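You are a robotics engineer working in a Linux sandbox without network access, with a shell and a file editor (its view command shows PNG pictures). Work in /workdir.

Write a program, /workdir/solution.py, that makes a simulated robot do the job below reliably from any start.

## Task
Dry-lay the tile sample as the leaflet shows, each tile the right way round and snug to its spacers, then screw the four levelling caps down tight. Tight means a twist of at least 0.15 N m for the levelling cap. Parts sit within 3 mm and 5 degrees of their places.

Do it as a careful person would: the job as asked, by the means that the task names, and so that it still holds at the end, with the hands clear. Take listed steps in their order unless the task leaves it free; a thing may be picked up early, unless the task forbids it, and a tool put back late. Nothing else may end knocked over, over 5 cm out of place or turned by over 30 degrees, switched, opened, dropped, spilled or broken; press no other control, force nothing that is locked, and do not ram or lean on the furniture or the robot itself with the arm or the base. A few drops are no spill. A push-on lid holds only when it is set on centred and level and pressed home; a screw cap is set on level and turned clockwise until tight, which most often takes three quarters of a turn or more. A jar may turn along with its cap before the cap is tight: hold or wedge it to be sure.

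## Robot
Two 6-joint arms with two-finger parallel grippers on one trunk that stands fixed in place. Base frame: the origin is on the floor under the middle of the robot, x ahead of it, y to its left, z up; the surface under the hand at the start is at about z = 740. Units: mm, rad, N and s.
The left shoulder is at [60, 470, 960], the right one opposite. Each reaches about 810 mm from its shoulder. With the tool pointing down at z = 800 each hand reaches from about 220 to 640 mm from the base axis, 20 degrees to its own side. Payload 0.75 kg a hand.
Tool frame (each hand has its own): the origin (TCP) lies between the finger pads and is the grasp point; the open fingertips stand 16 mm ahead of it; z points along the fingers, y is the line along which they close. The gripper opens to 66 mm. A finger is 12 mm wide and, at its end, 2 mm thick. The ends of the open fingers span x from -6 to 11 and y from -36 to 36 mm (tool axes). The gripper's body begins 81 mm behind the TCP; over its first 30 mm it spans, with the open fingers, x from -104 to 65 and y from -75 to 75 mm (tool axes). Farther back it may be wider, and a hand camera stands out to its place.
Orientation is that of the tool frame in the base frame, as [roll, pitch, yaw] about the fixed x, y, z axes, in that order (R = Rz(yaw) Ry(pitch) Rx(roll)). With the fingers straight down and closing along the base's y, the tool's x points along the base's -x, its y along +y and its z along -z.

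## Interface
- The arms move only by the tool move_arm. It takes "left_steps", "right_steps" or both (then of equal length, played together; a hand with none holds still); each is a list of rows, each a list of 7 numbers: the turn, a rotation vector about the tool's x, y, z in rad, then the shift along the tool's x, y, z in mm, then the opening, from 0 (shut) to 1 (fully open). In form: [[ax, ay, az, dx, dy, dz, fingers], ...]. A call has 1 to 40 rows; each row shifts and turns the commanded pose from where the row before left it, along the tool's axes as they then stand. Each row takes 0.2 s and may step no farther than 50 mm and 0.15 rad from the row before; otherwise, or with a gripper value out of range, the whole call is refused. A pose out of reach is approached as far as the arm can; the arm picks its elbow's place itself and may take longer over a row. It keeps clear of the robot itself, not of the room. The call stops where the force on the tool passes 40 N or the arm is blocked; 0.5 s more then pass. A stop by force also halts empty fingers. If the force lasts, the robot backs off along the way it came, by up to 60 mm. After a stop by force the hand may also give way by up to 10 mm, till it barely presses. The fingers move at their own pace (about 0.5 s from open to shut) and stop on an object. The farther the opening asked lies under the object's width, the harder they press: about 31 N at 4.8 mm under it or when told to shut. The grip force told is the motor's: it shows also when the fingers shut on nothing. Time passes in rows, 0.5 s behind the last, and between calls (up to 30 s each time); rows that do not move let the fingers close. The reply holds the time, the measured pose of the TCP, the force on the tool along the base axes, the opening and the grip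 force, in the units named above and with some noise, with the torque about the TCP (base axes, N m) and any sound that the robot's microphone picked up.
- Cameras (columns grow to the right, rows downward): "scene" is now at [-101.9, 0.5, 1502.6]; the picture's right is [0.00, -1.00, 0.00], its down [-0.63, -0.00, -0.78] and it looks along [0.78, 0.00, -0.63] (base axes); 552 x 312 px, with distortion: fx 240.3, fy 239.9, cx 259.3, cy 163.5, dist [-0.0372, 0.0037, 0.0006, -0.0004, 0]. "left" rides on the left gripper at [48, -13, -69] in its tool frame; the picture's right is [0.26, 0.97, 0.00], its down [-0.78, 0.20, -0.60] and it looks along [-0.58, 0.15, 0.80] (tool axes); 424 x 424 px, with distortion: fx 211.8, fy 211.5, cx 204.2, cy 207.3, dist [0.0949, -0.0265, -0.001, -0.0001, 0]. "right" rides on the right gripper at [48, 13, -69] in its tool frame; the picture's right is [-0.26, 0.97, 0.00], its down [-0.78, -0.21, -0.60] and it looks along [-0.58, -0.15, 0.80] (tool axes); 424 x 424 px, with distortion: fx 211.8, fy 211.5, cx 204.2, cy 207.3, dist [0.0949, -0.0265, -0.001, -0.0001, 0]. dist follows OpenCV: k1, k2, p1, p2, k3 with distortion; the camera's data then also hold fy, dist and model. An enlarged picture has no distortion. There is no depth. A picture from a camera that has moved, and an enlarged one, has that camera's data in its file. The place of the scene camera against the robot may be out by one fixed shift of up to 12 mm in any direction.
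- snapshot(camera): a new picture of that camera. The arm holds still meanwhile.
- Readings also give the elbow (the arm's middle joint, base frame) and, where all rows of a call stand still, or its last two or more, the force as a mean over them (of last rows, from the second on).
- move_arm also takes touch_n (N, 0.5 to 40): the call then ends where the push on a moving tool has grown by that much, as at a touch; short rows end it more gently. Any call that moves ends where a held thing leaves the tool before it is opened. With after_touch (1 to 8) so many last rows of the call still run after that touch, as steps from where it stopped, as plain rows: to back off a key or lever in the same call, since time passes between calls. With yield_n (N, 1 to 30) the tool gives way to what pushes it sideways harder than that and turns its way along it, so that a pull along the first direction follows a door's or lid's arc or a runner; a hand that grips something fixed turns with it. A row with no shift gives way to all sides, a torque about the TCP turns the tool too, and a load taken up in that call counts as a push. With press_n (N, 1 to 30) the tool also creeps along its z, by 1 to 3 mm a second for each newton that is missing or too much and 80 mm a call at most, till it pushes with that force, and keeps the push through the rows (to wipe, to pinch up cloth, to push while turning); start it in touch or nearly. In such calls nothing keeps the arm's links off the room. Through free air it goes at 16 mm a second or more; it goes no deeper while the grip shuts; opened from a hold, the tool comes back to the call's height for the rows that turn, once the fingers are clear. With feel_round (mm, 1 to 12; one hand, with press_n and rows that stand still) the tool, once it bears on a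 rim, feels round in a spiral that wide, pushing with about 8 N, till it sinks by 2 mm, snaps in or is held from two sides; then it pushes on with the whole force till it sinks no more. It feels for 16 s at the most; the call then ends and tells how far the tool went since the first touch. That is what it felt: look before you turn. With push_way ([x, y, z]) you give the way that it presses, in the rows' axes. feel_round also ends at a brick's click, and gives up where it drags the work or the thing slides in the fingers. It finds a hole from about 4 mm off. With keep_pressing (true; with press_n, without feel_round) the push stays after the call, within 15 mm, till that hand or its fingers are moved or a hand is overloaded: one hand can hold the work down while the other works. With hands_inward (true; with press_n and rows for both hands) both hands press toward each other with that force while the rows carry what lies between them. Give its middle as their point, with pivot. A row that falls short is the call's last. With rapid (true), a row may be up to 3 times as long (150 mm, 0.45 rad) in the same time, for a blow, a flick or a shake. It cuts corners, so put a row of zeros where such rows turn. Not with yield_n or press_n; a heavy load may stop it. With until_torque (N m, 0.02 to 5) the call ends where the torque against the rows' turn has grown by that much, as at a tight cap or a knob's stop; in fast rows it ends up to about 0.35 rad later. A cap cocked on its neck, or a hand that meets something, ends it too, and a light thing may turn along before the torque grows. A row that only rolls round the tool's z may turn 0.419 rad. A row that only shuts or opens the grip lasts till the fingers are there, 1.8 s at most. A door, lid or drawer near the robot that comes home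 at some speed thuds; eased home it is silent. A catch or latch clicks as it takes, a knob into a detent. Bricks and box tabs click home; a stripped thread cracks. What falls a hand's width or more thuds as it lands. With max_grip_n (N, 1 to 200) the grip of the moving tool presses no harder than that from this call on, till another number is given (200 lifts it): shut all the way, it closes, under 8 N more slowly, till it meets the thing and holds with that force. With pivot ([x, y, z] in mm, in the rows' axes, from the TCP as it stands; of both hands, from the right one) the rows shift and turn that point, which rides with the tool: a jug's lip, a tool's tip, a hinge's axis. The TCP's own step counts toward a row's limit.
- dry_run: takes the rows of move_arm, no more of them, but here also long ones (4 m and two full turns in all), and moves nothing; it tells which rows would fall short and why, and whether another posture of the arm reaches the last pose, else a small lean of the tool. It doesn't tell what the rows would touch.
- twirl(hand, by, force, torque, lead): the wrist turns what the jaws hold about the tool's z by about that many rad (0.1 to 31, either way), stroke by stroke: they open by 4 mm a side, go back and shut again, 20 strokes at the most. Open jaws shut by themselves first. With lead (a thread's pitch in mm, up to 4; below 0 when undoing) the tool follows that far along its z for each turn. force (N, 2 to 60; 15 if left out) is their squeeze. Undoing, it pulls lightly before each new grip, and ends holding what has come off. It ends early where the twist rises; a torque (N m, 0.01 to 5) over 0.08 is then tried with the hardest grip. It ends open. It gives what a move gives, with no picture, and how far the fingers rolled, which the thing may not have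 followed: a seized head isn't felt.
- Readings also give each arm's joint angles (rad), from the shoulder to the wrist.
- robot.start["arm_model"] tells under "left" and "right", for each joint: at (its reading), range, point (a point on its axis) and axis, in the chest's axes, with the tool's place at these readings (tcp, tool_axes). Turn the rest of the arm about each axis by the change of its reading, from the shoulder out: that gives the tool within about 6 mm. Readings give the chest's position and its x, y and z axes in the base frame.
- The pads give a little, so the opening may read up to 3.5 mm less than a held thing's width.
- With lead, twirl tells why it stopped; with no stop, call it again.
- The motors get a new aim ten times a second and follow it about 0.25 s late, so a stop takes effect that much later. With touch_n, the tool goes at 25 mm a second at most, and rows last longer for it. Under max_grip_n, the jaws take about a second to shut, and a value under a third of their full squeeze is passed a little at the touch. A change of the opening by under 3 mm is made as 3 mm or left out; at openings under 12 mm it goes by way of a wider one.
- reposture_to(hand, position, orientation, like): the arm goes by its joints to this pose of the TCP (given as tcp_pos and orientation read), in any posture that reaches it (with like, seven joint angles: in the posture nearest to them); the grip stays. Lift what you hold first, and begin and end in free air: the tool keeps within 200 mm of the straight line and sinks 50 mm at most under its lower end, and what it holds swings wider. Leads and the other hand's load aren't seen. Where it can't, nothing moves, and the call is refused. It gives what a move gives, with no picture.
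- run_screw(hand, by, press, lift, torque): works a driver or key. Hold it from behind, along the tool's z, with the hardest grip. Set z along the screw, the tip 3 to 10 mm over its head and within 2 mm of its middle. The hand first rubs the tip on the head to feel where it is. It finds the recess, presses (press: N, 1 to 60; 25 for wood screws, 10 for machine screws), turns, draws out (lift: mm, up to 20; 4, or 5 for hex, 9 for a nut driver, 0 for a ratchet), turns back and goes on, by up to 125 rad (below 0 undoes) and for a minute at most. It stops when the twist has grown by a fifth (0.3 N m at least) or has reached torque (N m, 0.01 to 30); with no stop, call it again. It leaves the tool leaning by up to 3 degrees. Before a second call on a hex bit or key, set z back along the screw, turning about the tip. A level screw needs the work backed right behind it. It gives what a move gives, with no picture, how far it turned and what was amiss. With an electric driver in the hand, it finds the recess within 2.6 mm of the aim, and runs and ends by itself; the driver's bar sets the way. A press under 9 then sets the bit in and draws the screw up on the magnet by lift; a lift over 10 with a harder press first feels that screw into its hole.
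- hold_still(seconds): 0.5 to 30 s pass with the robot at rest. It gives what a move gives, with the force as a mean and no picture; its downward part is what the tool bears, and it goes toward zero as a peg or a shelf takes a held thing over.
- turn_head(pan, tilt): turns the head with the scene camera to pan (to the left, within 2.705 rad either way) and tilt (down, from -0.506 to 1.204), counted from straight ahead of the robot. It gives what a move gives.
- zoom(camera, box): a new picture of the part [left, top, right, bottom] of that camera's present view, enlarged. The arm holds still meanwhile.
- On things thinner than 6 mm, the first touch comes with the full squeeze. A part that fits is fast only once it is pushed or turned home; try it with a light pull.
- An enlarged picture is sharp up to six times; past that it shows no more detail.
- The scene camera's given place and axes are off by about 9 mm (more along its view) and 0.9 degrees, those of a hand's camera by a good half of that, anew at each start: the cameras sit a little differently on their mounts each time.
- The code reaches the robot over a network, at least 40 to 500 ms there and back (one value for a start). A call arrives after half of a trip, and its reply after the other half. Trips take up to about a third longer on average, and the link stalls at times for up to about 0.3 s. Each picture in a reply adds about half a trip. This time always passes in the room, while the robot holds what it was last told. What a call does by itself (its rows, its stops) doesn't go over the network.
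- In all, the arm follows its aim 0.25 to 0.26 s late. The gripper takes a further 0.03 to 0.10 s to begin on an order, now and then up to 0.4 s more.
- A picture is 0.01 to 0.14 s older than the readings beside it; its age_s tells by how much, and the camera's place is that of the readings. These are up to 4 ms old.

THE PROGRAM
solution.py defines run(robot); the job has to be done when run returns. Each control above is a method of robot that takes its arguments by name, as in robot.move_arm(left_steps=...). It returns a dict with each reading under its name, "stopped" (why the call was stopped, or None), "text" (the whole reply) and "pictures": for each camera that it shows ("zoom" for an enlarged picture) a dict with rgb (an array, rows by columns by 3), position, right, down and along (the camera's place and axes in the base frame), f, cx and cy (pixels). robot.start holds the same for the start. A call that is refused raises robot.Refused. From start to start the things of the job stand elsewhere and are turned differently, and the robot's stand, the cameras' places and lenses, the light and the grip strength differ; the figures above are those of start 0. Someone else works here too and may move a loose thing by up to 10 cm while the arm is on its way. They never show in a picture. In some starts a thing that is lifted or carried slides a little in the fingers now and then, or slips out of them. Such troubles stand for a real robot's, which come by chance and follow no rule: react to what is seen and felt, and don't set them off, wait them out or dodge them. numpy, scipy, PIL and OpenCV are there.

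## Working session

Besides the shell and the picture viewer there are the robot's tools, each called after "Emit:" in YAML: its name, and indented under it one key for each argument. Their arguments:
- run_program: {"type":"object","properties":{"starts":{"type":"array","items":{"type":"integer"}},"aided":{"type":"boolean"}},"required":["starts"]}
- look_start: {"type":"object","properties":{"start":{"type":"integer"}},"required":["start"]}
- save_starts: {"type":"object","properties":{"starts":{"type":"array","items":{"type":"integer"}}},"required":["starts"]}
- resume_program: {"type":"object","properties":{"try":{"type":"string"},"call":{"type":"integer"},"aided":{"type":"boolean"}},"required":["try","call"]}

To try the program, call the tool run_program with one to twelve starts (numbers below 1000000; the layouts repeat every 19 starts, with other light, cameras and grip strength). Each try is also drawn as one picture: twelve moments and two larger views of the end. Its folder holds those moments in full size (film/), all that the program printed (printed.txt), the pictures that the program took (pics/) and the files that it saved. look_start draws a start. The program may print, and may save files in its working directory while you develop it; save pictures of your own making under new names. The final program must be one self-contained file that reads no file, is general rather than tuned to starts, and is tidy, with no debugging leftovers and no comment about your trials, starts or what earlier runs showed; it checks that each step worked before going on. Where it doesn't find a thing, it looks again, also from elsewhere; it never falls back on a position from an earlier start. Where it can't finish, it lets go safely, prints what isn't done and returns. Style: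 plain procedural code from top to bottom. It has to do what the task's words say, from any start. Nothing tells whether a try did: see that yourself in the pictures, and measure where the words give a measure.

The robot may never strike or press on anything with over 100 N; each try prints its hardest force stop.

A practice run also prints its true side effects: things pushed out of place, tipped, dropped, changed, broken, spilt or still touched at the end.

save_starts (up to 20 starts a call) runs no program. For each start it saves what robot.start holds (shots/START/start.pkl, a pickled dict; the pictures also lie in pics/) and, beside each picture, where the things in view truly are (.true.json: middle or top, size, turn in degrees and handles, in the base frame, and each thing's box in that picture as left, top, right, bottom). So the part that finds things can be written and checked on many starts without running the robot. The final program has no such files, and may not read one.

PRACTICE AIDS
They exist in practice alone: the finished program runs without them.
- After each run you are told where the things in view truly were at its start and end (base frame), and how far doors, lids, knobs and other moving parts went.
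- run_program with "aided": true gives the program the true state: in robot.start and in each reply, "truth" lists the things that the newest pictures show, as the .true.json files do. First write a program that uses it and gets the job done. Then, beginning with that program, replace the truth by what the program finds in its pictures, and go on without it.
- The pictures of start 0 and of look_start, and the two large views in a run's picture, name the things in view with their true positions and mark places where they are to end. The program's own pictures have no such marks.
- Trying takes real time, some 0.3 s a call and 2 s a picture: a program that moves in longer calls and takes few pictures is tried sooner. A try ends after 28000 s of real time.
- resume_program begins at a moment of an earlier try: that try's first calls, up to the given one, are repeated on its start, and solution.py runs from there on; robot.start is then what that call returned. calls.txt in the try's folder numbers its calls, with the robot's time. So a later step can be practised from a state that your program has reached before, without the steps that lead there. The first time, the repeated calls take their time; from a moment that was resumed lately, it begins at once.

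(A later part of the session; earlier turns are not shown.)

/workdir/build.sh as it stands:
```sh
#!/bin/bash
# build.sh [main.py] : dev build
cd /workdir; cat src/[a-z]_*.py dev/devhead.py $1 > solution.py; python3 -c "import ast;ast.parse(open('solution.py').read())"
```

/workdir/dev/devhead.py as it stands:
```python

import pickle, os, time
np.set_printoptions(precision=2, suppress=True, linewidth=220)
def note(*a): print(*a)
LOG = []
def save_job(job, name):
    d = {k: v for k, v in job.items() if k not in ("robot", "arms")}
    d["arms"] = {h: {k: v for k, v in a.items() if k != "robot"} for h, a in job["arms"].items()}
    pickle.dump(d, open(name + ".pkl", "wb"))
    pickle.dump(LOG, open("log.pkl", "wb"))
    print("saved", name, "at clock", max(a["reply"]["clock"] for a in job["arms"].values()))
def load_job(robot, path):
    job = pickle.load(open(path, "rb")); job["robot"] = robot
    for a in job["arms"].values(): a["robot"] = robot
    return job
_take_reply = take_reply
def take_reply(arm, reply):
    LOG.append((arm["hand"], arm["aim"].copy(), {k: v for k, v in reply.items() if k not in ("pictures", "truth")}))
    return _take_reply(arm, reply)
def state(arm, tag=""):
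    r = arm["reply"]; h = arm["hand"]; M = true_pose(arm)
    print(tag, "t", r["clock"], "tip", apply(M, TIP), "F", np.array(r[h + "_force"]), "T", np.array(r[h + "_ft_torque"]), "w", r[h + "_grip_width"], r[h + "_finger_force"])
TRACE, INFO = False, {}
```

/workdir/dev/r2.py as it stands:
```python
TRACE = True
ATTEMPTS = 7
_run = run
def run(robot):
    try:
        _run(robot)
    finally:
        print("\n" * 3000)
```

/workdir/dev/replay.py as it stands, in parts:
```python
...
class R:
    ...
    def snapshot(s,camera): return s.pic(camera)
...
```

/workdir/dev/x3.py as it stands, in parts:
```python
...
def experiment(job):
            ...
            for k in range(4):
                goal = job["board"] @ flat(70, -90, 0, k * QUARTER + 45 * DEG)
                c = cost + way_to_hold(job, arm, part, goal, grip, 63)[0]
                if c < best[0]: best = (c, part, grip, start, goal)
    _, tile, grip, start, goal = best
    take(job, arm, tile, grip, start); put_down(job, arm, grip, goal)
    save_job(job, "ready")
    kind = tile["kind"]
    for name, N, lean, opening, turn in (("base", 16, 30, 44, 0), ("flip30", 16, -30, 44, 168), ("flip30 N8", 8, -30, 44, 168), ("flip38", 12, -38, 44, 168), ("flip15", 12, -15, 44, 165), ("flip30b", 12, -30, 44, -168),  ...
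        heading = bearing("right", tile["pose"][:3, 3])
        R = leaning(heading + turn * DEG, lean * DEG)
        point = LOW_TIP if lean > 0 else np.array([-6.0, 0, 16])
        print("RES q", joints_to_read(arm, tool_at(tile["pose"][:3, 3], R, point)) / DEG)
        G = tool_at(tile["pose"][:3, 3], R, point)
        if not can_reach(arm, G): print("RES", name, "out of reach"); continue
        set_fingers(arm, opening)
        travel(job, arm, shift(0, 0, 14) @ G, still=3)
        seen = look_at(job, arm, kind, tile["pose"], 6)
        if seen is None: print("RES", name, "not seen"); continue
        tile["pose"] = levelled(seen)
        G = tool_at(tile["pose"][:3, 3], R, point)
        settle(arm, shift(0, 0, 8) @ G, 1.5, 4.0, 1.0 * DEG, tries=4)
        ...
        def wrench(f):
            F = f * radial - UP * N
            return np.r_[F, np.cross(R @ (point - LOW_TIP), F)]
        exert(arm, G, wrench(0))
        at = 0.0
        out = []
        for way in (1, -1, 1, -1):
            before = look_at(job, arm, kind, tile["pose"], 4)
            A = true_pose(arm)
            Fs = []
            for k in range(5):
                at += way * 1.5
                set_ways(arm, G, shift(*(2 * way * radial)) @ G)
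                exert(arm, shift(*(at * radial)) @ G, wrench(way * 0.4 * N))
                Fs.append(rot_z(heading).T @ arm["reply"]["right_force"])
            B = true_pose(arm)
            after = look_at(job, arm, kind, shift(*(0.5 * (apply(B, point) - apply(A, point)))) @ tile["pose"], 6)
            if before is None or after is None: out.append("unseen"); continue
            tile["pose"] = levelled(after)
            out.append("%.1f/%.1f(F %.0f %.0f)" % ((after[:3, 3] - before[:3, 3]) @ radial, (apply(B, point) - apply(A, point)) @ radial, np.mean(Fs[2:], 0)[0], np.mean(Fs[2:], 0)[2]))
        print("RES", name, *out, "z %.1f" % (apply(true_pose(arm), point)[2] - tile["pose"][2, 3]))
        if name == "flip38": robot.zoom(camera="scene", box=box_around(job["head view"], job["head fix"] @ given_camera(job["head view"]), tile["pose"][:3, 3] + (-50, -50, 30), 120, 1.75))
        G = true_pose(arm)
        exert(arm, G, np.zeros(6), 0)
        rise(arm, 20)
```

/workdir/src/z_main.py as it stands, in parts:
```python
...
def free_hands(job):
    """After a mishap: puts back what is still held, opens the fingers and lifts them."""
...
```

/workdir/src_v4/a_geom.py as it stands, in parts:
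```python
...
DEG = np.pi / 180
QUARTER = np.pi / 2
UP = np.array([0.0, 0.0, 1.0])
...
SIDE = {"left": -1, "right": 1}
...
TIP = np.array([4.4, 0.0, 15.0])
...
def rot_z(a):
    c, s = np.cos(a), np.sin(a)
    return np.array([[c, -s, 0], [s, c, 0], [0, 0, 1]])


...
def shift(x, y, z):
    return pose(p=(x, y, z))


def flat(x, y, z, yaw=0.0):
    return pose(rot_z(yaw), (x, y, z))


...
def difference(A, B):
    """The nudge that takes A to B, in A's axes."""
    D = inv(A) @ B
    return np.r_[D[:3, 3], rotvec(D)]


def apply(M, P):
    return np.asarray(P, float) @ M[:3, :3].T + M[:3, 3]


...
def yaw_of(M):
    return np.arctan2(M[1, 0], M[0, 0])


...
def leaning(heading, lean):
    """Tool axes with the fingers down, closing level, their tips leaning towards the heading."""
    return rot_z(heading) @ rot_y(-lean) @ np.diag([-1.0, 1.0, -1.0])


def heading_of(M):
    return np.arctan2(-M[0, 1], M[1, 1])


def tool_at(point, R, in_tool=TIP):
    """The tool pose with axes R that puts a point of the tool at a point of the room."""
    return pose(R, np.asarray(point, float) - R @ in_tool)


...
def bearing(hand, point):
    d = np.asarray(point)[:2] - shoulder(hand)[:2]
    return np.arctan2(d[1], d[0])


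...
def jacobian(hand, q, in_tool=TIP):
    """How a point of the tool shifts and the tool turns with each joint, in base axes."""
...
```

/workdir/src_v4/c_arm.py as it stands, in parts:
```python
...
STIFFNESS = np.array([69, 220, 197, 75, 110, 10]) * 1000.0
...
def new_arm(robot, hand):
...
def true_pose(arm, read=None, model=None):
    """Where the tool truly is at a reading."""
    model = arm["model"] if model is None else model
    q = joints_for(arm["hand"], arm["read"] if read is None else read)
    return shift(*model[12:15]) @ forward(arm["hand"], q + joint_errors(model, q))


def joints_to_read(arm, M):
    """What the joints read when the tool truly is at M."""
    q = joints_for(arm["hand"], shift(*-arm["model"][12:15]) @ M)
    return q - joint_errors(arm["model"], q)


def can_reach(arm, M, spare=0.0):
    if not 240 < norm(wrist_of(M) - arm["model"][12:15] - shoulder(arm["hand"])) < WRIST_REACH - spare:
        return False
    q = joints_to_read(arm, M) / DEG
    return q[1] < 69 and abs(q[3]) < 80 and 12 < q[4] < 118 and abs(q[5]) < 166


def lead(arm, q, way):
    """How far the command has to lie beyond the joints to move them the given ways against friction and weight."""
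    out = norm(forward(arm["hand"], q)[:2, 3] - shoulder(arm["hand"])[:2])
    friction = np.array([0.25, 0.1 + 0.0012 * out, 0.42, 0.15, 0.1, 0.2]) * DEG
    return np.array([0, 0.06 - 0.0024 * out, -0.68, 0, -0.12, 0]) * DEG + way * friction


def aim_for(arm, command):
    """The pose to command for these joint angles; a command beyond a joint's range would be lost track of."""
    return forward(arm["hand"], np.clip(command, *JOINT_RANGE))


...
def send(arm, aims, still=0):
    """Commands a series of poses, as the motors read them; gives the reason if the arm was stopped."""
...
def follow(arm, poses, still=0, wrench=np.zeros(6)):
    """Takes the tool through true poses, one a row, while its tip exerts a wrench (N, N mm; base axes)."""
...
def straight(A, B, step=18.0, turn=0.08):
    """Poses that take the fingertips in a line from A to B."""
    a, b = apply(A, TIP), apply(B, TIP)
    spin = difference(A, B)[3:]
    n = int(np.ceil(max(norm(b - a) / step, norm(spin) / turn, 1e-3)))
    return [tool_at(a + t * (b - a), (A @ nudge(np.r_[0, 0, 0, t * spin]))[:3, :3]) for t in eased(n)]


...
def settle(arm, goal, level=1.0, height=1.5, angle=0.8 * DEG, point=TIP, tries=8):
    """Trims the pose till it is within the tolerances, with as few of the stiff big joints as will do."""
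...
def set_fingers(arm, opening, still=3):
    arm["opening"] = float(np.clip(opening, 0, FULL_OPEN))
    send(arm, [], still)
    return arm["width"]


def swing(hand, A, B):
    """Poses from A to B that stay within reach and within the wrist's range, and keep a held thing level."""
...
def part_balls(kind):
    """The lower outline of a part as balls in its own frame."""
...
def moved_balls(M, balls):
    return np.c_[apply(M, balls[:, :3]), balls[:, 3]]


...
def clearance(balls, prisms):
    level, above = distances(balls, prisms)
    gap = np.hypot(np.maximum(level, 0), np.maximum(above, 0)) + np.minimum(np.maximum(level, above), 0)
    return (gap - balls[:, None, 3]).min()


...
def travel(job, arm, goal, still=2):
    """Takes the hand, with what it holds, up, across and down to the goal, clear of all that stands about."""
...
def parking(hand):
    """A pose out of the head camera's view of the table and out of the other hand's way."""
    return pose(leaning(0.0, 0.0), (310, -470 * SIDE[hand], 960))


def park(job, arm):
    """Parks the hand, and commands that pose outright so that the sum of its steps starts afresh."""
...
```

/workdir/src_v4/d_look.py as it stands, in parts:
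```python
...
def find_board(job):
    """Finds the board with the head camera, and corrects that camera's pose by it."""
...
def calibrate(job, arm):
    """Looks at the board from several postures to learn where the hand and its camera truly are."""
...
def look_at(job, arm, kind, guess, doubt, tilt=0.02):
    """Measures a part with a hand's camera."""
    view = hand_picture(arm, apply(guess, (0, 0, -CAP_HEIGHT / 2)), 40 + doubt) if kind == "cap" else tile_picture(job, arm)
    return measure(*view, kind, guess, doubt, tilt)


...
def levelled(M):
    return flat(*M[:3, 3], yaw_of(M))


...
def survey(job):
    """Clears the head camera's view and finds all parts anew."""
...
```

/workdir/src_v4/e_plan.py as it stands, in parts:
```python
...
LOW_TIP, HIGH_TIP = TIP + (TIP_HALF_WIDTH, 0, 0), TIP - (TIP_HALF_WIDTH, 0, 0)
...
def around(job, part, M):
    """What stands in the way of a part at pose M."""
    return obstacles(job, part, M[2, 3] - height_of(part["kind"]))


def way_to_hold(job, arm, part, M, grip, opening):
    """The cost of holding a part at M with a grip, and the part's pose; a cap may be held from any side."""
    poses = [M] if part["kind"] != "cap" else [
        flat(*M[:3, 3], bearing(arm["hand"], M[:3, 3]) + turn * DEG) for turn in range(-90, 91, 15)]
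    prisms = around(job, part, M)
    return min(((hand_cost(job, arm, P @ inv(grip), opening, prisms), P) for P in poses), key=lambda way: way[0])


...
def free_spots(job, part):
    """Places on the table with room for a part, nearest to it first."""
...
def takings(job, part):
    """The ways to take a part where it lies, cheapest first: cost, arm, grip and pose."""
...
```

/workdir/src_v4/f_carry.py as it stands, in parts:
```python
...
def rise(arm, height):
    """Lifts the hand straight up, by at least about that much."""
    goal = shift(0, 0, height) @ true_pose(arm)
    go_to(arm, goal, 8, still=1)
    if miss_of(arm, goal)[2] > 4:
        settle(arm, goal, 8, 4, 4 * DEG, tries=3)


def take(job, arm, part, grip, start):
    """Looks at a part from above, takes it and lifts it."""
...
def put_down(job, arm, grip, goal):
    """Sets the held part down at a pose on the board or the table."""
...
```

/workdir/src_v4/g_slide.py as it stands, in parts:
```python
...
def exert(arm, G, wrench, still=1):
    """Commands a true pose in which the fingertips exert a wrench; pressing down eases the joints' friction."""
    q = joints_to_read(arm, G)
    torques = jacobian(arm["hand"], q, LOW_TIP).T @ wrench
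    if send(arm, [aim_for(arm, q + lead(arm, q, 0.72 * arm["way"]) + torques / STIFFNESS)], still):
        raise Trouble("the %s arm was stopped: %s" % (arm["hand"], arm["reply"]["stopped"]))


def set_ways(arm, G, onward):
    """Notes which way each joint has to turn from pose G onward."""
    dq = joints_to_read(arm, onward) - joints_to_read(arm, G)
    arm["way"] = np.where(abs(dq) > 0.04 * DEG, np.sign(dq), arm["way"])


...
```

Emit:
run_program:
  starts: [5,10]
  aided: true

```text
start 5: the program crashed; ended at 232 s after 199 calls; force stops 0; side effects: ts edge3 is still touched; picture: runs/037_start5/film.png
truly, at the start (base frame, mm): edge tile middle [435.0, 120.0, 748.0], turned -44.0 degrees; corner tile middle [512.0, 308.0, 748.0], turned -91.0 degrees; edge tile middle [404.0, -504.0, 748.0], turned 77.0 degrees; corner tile middle [390.0, -330.0, 748.0], turned 35.0 degrees; edge tile middle [426.0, 215.0, 748.0], turned -172.0 degrees; corner tile middle [554.0, 162.0, 748.0], turned -5.0 degrees; edge tile middle [537.0, -331.0, 748.0], turned 60.0 degrees; corner tile middle [510.0, -451.0, 748.0], turned -154.0 degrees; levelling cap middle [607.0, 334.0, 754.0], turned -64.0 degrees; levelling cap middle [558.0, 84.0, 754.0], turned -37.0 degrees; levelling cap middle [663.0, -248.0, 754.0], turned 63.0 degrees; levelling cap middle [729.0, -368.0, 754.0], turned -161.0 degrees
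truly, at the end (base frame, mm): edge tile middle [435.0, 120.0, 748.0], turned -44.0 degrees; corner tile middle [512.0, 308.0, 748.0], turned -91.0 degrees; edge tile middle [404.0, -504.0, 748.0], turned 77.0 degrees; corner tile middle [390.0, -330.0, 748.0], turned 35.0 degrees; edge tile middle [426.0, 215.0, 748.0], turned -172.0 degrees; corner tile middle [554.0, 162.0, 748.0], turned -5.0 degrees; edge tile middle [609.0, -170.0, 760.0], turned 136.0 degrees; corner tile middle [510.0, -451.0, 748.0], turned -154.0 degrees; levelling cap middle [607.0, 334.0, 754.0], turned -64.0 degrees; levelling cap middle [558.0, 84.0, 754.0], turned -37.0 degrees; levelling cap middle [663.0, -248.0, 754.0], turned 63.0 degrees; leaflet middle [815.0, -16.0, 873.0], turned -90.0 degrees

































































































































































































































































































































































































































































































































































































































































































































































































































































































































































































































































































































































































































































































































































































































































































































































































































































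








































































































































































































































































Traceback (most recent call last):
  File "solution.py", line 1796, in run
    experiment(job)
    ~~~~~~~~~~^^^^^
  File "solution.py", line 1855, in experiment
    if name == "flip38": robot.zoom(camera="scene", box=box_around(job["head view"], job["head fix"] @ given_camera(job["head view"]), tile["pose"][:3, 3] + (-50, -50, 30), 120, 1.75))
                         ^^^^^
NameError: name 'robot' is not defined

start 10: the program crashed; ended at 303 s after 197 calls; force stops 0; side effects: ts corner3 is still touched; picture: runs/037_start10/film.png
truly, at the start (base frame, mm): edge tile middle [358.0, 186.0, 748.0], turned 146.0 degrees; corner tile middle [365.0, 330.0, 748.0], turned -38.0 degrees; edge tile middle [370.0, -387.0, 748.0], turned -30.0 degrees; corner tile middle [362.0, -235.0, 748.0], turned -108.0 degrees; edge tile middle [492.0, 328.0, 748.0], turned 78.0 degrees; corner tile middle [482.0, 198.0, 748.0], turned -108.0 degrees; edge tile middle [556.0, -254.0, 748.0], turned -111.0 degrees; corner tile middle [553.0, -380.0, 748.0], turned 130.0 degrees; levelling cap middle [611.0, 369.0, 754.0], turned 13.0 degrees; levelling cap middle [645.0, 209.0, 754.0], turned 16.0 degrees; levelling cap middle [635.0, -251.0, 754.0], turned 47.0 degrees; levelling cap middle [691.0, -322.0, 754.0], turned -20.0 degrees
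truly, at the end (base frame, mm): edge tile middle [358.0, 186.0, 748.0], turned 146.0 degrees; corner tile middle [365.0, 330.0, 748.0], turned -38.0 degrees; edge tile middle [370.0, -387.0, 748.0], turned -30.0 degrees; corner tile middle [362.0, -235.0, 748.0], turned -108.0 degrees; edge tile middle [492.0, 328.0, 748.0], turned 78.0 degrees; corner tile middle [482.0, 198.0, 748.0], turned -108.0 degrees; edge tile middle [556.0, -254.0, 748.0], turned -111.0 degrees; corner tile middle [559.0, -119.0, 760.0], turned 135.0 degrees; levelling cap middle [611.0, 369.0, 754.0], turned 13.0 degrees; levelling cap middle [645.0, 209.0, 754.0], turned 16.0 degrees; levelling cap middle [691.0, -322.0, 754.0], turned -20.0 degrees; leaflet middle [792.0, -56.0, 873.0], turned -89.0 degrees






























































































































































































































































































































































































































































































































































































































































































































































































































































































































































































































































































































































































































































































































































































































































































































































































































































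











































































































































































































































































Traceback (most recent call last):
  File "solution.py", line 1796, in run
    experiment(job)
    ~~~~~~~~~~^^^^^
  File "solution.py", line 1855, in experiment
    if name == "flip38": robot.zoom(camera="scene", box=box_around(job["head view"], job["head fix"] @ given_camera(job["head view"]), tile["pose"][:3, 3] + (-50, -50, 30), 120, 1.75))
                         ^^^^^
NameError: name 'robot' is not defined
```

```bash
cd /workdir && grep -E "RES|stopped" runs/037*/printed.txt | cut -c6-; ls runs/037_start5/pics | grep png | tr '\n' ' '
```

```text
037_start10/printed.txt:RES q [35.62 46.35 76.91 -1.99 25.78  3.24]
037_start10/printed.txt:RES base 0.7/4.8(F -15 20) -0.9/-7.7(F 14 14) 0.8/8.1(F -15 20) -1.6/-7.8(F 15 13) z 0.2
037_start10/printed.txt:RES q [  38.06   46.28   77.08  -16.91   27.61 -151.05]
037_start10/printed.txt:RES flip30 2.1/7.2(F -15 17) -1.8/-8.1(F 14 12) 3.4/7.9(F -15 18) -2.9/-8.7(F 14 12) z -3.1
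037_start10/printed.txt:RES q [  38.06   46.45   76.57  -16.72   27.94 -151.27]
037_start10/printed.txt:RES flip30 N8 0.3/6.1(F -13 9) -0.9/-6.4(F 12 4) 0.4/7.9(F -14 9) -1.3/-8.2(F 11 3) z -2.6
037_start10/printed.txt:RES q [  38.86   44.15   85.15  -36.88   16.13 -130.93]
037_start10/printed.txt:RES flip38 1.9/6.3(F -13 13) -1.1/-6.4(F 11 7) 1.5/6.5(F -13 12) -1.5/-8.2(F 11 6) z -3.0
037_start5/printed.txt:RES q [28.64 49.44 70.8   0.79 28.83 -4.88]
037_start5/printed.txt:RES base 0.8/7.8(F -15 19) -1.3/-8.1(F 15 14) 4.0/8.6(F -15 20) -3.0/-9.0(F 14 13) z 0.1
037_start5/printed.txt:RES q [  31.02   49.28   71.07  -13.17   30.05 -160.38]
037_start5/printed.txt:RES flip30 0.6/6.3(F -14 18) -2.5/-9.1(F 14 13) 2.3/8.7(F -14 18) -2.9/-9.3(F 14 12) z -1.7
037_start5/printed.txt:RES q [  31.     48.98   71.79  -13.34   29.65 -160.19]
037_start5/printed.txt:RES flip30 N8 0.5/8.0(F -13 10) -0.3/-7.8(F 13 3) 1.0/8.1(F -13 9) -0.3/-7.3(F 12 4) z -1.8
037_start5/printed.txt:RES q [  31.69   46.77   80.    -28.96   17.28 -144.49]
037_start5/printed.txt:RES flip38 0.5/6.4(F -13 14) -1.9/-8.4(F 11 7) 1.2/8.1(F -12 13) -1.1/-8.3(F 12 8) z -2.4
000_left.png 000_right.png 000_scene.png 006_scene.png 007_zoom.png 008_zoom.png 010_zoom.png 011_zoom.png 012_zoom.png 015_right.png 017_right.png 020_right.png 022_right.png 025_right.png 028_right.png 030_right.png 033_right.png 036_right.png 039_right.png 044_zoom.png 045_zoom.png 046_zoom.png 049_right.png 057_right.png 072_right.png 077_right.png 083_right.png 084_right.png 091_right.png 092_right.png 099_right.png 100_right.png 107_right.png 114_right.png 118_right.png 125_right.png 126_right.png 132_right.png 133_right.png 140_right.png 141_right.png 147_right.png 153_right.png 157_right.png 164_right.png 165_right.png 171_right.png 172_right.png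 179_right.png 180_right.png 186_right.png 192_right.png 197_right.png 204_right.png 205_right.png 211_right.png 212_right.png 219_right.png 220_right.png 226_right.png 
```

```bash
cd /workdir && python3 - <<'E'
s=open('dev/x3.py').read()
i=s.index("    for name, N, lean"); j=s.index("        G = tool_at(tile")
s=s[:i]+'''    for name, N, lean, opening, rows in (("N16", 16, 30, 44, 0), ("N22", 22, 30, 44, 0), ("N27", 27, 30, 44, 0), ("N22 1row", 22, 30, 44, 1), ("N22 5rows", 22, 30, 44, 5), ("N22 30rows", 22, 30, 44, 30),
            ("N22 shut", 22, 30, 0, 0), ("N22 lean20", 22, 20, 44, 0), ("N22 lean37", 22, 37, 44, 0), ("side30", 16, 30, 0, -1), ("side-30", 16, -30, 0, -1), ("side37", 16, 37, 0, -1)):
        heading = bearing("right", tile["pose"][:3, 3])
        R = leaning(heading, lean * DEG)
        point = LOW_TIP
        if rows < 0:
            R = leaning(heading, abs(lean) * DEG) @ rot_z(np.sign(lean) * QUARTER); point = TIP + (0, -np.sign(lean) * -2, 0)
            if (R @ (point - TIP))[2] > 0: point = 2 * TIP - point
'''+s[j:]
s=s.replace('''            for k in range(5):
''','''            if rows > 0:
                set_ways(arm, G, shift(*(2 * way * radial)) @ G)
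                aims = []
                for k in range(rows):
                    at += way * 7.5 / rows
                    q = joints_to_read(arm, shift(*(at * radial)) @ G)
                    aims.append(aim_for(arm, q + lead(arm, q, 0.72 * arm["way"]) + jacobian("right", q, LOW_TIP).T @ wrench(way * 0.4 * N) / STIFFNESS))
                send(arm, aims, 1); Fs = [rot_z(heading).T @ arm["reply"]["right_force"]] * 3
            for k in range(5 * (rows <= 0)):
''')
s=s[:s.index('        if name == "flip38"')]+s[s.index('        G = true_pose(arm)\n        exert'):]
s=s.replace('''        experiment(job)
    finally''','''        experiment(job)
    except Exception:
        import traceback; print(traceback.format_exc())
    finally''')
s=s.replace('''                exert(arm, shift(*(at * radial)) @ G, wrench(way * 0.4 * N))
''','''                with contextlib.suppress(Trouble): exert(arm, shift(*(at * radial)) @ G, wrench(way * 0.4 * N))
''')
open('dev/x3.py','w').write(s)
E
python3 - <<'E'
p='/workdir/dev/r2.py'
open(p,'w').write('''TRACE = True
_run = run
def run(robot):
    try:
        _run(robot)
    except Exception:
        import traceback; print(traceback.format_exc())
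    finally:
        print("\\n" * 3000)
''')
E
./build.sh dev/x3.py
```

```text
(no output)
```

Emit:
run_program:
  starts: [5,10]
  aided: true

```text
start 5: the program ran to its end; ended at 96 s after 46 calls; force stops 0; side effects: none; picture: runs/038_start5/film.png
truly, at the start (base frame, mm): edge tile middle [435.0, 120.0, 748.0], turned -44.0 degrees; corner tile middle [512.0, 308.0, 748.0], turned -91.0 degrees; edge tile middle [404.0, -504.0, 748.0], turned 77.0 degrees; corner tile middle [390.0, -330.0, 748.0], turned 35.0 degrees; edge tile middle [426.0, 215.0, 748.0], turned -172.0 degrees; corner tile middle [554.0, 162.0, 748.0], turned -5.0 degrees; edge tile middle [537.0, -331.0, 748.0], turned 60.0 degrees; corner tile middle [510.0, -451.0, 748.0], turned -154.0 degrees; levelling cap middle [607.0, 334.0, 754.0], turned -64.0 degrees; levelling cap middle [558.0, 84.0, 754.0], turned -37.0 degrees; levelling cap middle [663.0, -248.0, 754.0], turned 63.0 degrees; levelling cap middle [729.0, -368.0, 754.0], turned -161.0 degrees
truly, at the end (base frame, mm): edge tile middle [435.0, 120.0, 748.0], turned -44.0 degrees; corner tile middle [512.0, 308.0, 748.0], turned -91.0 degrees; edge tile middle [404.0, -504.0, 748.0], turned 77.0 degrees; corner tile middle [390.0, -330.0, 748.0], turned 35.0 degrees; edge tile middle [426.0, 215.0, 748.0], turned -172.0 degrees; corner tile middle [554.0, 162.0, 748.0], turned -5.0 degrees; edge tile middle [605.0, -237.0, 755.0], turned 104.0 degrees; corner tile middle [510.0, -451.0, 748.0], turned -154.0 degrees; levelling cap middle [607.0, 334.0, 754.0], turned -64.0 degrees; levelling cap middle [558.0, 84.0, 754.0], turned -37.0 degrees; levelling cap middle [663.0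, -248.0, 754.0], turned 63.0 degrees; levelling cap middle [729.0, -368.0, 754.0], turned -161.0 degrees; leaflet middle [815.0, -16.0, 873.0], turned -90.0 degrees

start 10: the program ran to its end; ended at 572 s after 399 calls; force stops 0; side effects: none; picture: runs/038_start10/film.png
truly, at the start (base frame, mm): edge tile middle [358.0, 186.0, 748.0], turned 146.0 degrees; corner tile middle [365.0, 330.0, 748.0], turned -38.0 degrees; edge tile middle [370.0, -387.0, 748.0], turned -30.0 degrees; corner tile middle [362.0, -235.0, 748.0], turned -108.0 degrees; edge tile middle [492.0, 328.0, 748.0], turned 78.0 degrees; corner tile middle [482.0, 198.0, 748.0], turned -108.0 degrees; edge tile middle [556.0, -254.0, 748.0], turned -111.0 degrees; corner tile middle [553.0, -380.0, 748.0], turned 130.0 degrees; levelling cap middle [611.0, 369.0, 754.0], turned 13.0 degrees; levelling cap middle [645.0, 209.0, 754.0], turned 16.0 degrees; levelling cap middle [635.0, -251.0, 754.0], turned 47.0 degrees; levelling cap middle [691.0, -322.0, 754.0], turned -20.0 degrees
truly, at the end (base frame, mm): edge tile middle [358.0, 186.0, 748.0], turned 146.0 degrees; corner tile middle [365.0, 330.0, 748.0], turned -38.0 degrees; edge tile middle [370.0, -387.0, 748.0], turned -30.0 degrees; corner tile middle [362.0, -235.0, 748.0], turned -108.0 degrees; edge tile middle [492.0, 328.0, 748.0], turned 78.0 degrees; corner tile middle [482.0, 198.0, 748.0], turned -108.0 degrees; edge tile middle [556.0, -254.0, 748.0], turned -111.0 degrees; corner tile middle [554.0, -124.0, 760.0], turned 135.0 degrees; levelling cap middle [611.0, 369.0, 754.0], turned 13.0 degrees; levelling cap middle [645.0, 209.0, 754.0], turned 16.0 degrees; levelling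 cap middle [635.0, -251.0, 754.0], turned 47.0 degrees; leaflet middle [792.0, -56.0, 873.0], turned -89.0 degrees
```

```bash
cd /workdir && grep -E "RES|stopped|Error" runs/038*/printed.txt | cut -c6-
```

```text
038_start10/printed.txt:RES N16 1.8/7.5(F -15 20) -3.1/-8.9(F 14 13) 2.9/7.6(F -16 21) -2.6/-8.0(F 14 13) z 0.8
038_start10/printed.txt:RES N22 2.3/5.5(F -19 26) -3.4/-7.6(F 21 20) 3.8/8.0(F -17 26) -1.9/-7.5(F 21 19) z 0.9
038_start10/printed.txt:RES N27 0.9/3.8(F -21 31) -1.0/-5.2(F 26 25) 0.9/5.9(F -21 31) -0.7/-6.2(F 27 25) z 0.2
038_start10/printed.txt:RES N22 1row 0.8/3.6(F -18 25) -7.0/-7.7(F 20 20) 7.4/7.6(F -18 26) -5.8/-6.5(F 17 18) z 0.6
038_start10/printed.txt:RES N22 5rows 2.4/6.7(F -18 25) -5.2/-7.8(F 22 20) 5.1/7.4(F -19 24) -3.5/-6.9(F 20 19) z 0.4
038_start10/printed.txt:RES N22 30rows 1.0/6.0(F -19 25) -0.9/-7.7(F 18 20) 2.7/6.8(F -17 24) -1.7/-6.5(F 18 18) z 0.6
038_start10/printed.txt:RES N22 shut 0.7/7.0(F -19 25) -2.0/-7.6(F 19 19) 2.1/6.7(F -18 25) -1.7/-7.2(F 20 19) z 0.9
038_start10/printed.txt:RES N22 lean20 1.6/4.9(F -19 24) -4.6/-8.8(F 20 19) 3.6/7.7(F -18 23) -2.7/-7.7(F 20 19) z 0.6
038_start10/printed.txt:RES N22 lean37 2.0/6.8(F -17 24) -2.4/-7.6(F 19 18) 2.3/7.5(F -17 25) -3.2/-8.1(F 19 18) z 0.3
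038_start10/printed.txt:RES side30 0.3/5.7(F -14 18) -0.4/-8.5(F 13 12) 0.5/8.8(F -14 18) -0.4/-9.2(F 13 12) z -0.1
038_start10/printed.txt:RES side-30 0.8/6.1(F -14 18) -0.5/-7.6(F 14 11) 0.7/7.6(F -14 16) -0.7/-7.5(F 13 12) z 0.3
038_start10/printed.txt:RES side37 out of reach
038_start5/printed.txt:stopped right stopped in row 15 (right hand): the held thing left the tool; the commanded pose is now the measured one
038_start5/printed.txt:    raise Trouble("the %s arm was stopped: %s" % (arm["hand"], arm["reply"]["stopped"]))
038_start5/printed.txt:<run_path>.Trouble: the right arm was stopped: stopped in row 15 (right hand): the held thing left the tool; the commanded pose is now the measured one
```

```bash
cd /workdir && cat > dev/x4.py <<'E'
def run(robot):
    job = {"robot": robot, "arms": {hand: new_arm(robot, hand) for hand in SIDE}, "parts": [],
           "attempts": collections.Counter(), "passed": set(), "tight": set()}
    try:
        experiment(job)
    except Exception:
        import traceback; print(traceback.format_exc())
    finally:
        print("\n" * 3000)
def slip_test(job, arm, tile):
    kind = tile["kind"]; N = 16; hand = arm["hand"]
    heading = bearing(hand, tile["pose"][:3, 3])
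    for lean in (30, 24, 18):
        R = leaning(heading, lean * DEG); point = LOW_TIP
        G = tool_at(tile["pose"][:3, 3], R, point)
        if can_reach(arm, G): break
    else: return
    set_fingers(arm, 44)
    travel(job, arm, shift(0, 0, 14) @ G, still=3)
    tile["pose"] = levelled(look_at(job, arm, kind, tile["pose"], 6))
    G = tool_at(tile["pose"][:3, 3], R, point)
    settle(arm, shift(0, 0, 8) @ G, 1.5, 4.0, 1.0 * DEG, tries=4)
    follow(arm, straight(true_pose(arm), G, 3), 1)
    radial = rot_z(heading)[:, 0]
    wrench = lambda f: np.r_[f * radial - UP * N, 0, 0, 0]
    exert(arm, G, wrench(0)); at = 0.0; out = []
    for way, n in ((1, 5), (-1, 5), (1, 1), (-1, 1), (1, 2), (-1, 2)):
        before = look_at(job, arm, kind, tile["pose"], 4); A = true_pose(arm)
        for k in range(n):
            at += way * 7.5 / n
            set_ways(arm, G, shift(*(2 * way * radial)) @ G)
            exert(arm, shift(*(at * radial)) @ G, wrench(way * 0.4 * N))
        B = true_pose(arm)
        after = look_at(job, arm, kind, shift(*(0.5 * (apply(B, point) - apply(A, point)))) @ tile["pose"], 6)
        if before is None or after is None: out.append("unseen"); continue
        tile["pose"] = levelled(after)
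        out.append("%.1f/%.1f" % ((after[:3, 3] - before[:3, 3]) @ radial, (apply(B, point) - apply(A, point)) @ radial))
    print("RES drag", *out)
    exert(arm, true_pose(arm), np.zeros(6), 0); rise(arm, 20)
def experiment(job):
    robot = job["robot"]
    for arm in job["arms"].values():
        follow(arm, swing(arm["hand"], arm["read"], parking(arm["hand"])))
    find_board(job); survey(job)
    arm = job["arms"]["right"]
    calibrate(job, arm); park(job, arm); survey(job)
    rng = np.random.default_rng(1)
    tested = False
    for n in range(CARRIES):
        try:
            parts = [p for p in job["parts"] if (p["kind"] == "cap") == (n % 2 == 1)]
            ways = []
            for part in parts:
                ways += [(part, w) for w in takings(job, part) if w[1] is arm][:1]
            ways = [w for w in ways if w[1][0] < 25]
            if not ways: print("RES none"); continue
            part, (_, _, grip, start) = ways[rng.integers(len(ways))]
            goals = []
            spots = free_spots(job, part) if tested else [apply(job["board"], (60, -90, 0))]
            for spot in rng.permutation(spots):
                if tested and norm(spot - part["pose"][:3, 3]) < 150: continue
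                M = flat(*spot, bearing("right", spot) + yaw_of(start) - heading_of(start @ inv(grip)))
                if clearance(moved_balls(M, part_balls(part["kind"])), around(job, part, M)) < 10 and tested: continue
                c, M = way_to_hold(job, arm, part, M, grip, 66)
                if c < (10 if tested else 1e3): goals.append(M); break
            if not goals: print("RES no goal"); continue
            take(job, arm, part, grip, start)
            before = part["in_tool"].copy()
            put_down(job, arm, grip, goals[0])
            d = difference(before, part["in_tool"])
            print("RES ok", part["kind"], "slide %.1f %.1f" % (norm(d[:3]), norm(d[3:]) / DEG))
            if not tested:
                tested = True; slip_test(job, arm, part)
        except Trouble as t:
            print("RES trouble", part["kind"], t, "t", arm["reply"]["clock"], "tip", apply(true_pose(arm), TIP))
            free_hands(job); survey(job)
            r = robot.snapshot(camera="scene")
            print("RES truth", [(x["name"], x["centre"], x["tilt"]) for x in r["truth"] if x["tilt"] > 2 and "leaf" not in x["name"]], len(job["parts"]))
            save_job(job, "trouble%d" % n)
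CARRIES = 9
E
./build.sh dev/x4.py
```

```text
(no output)
```

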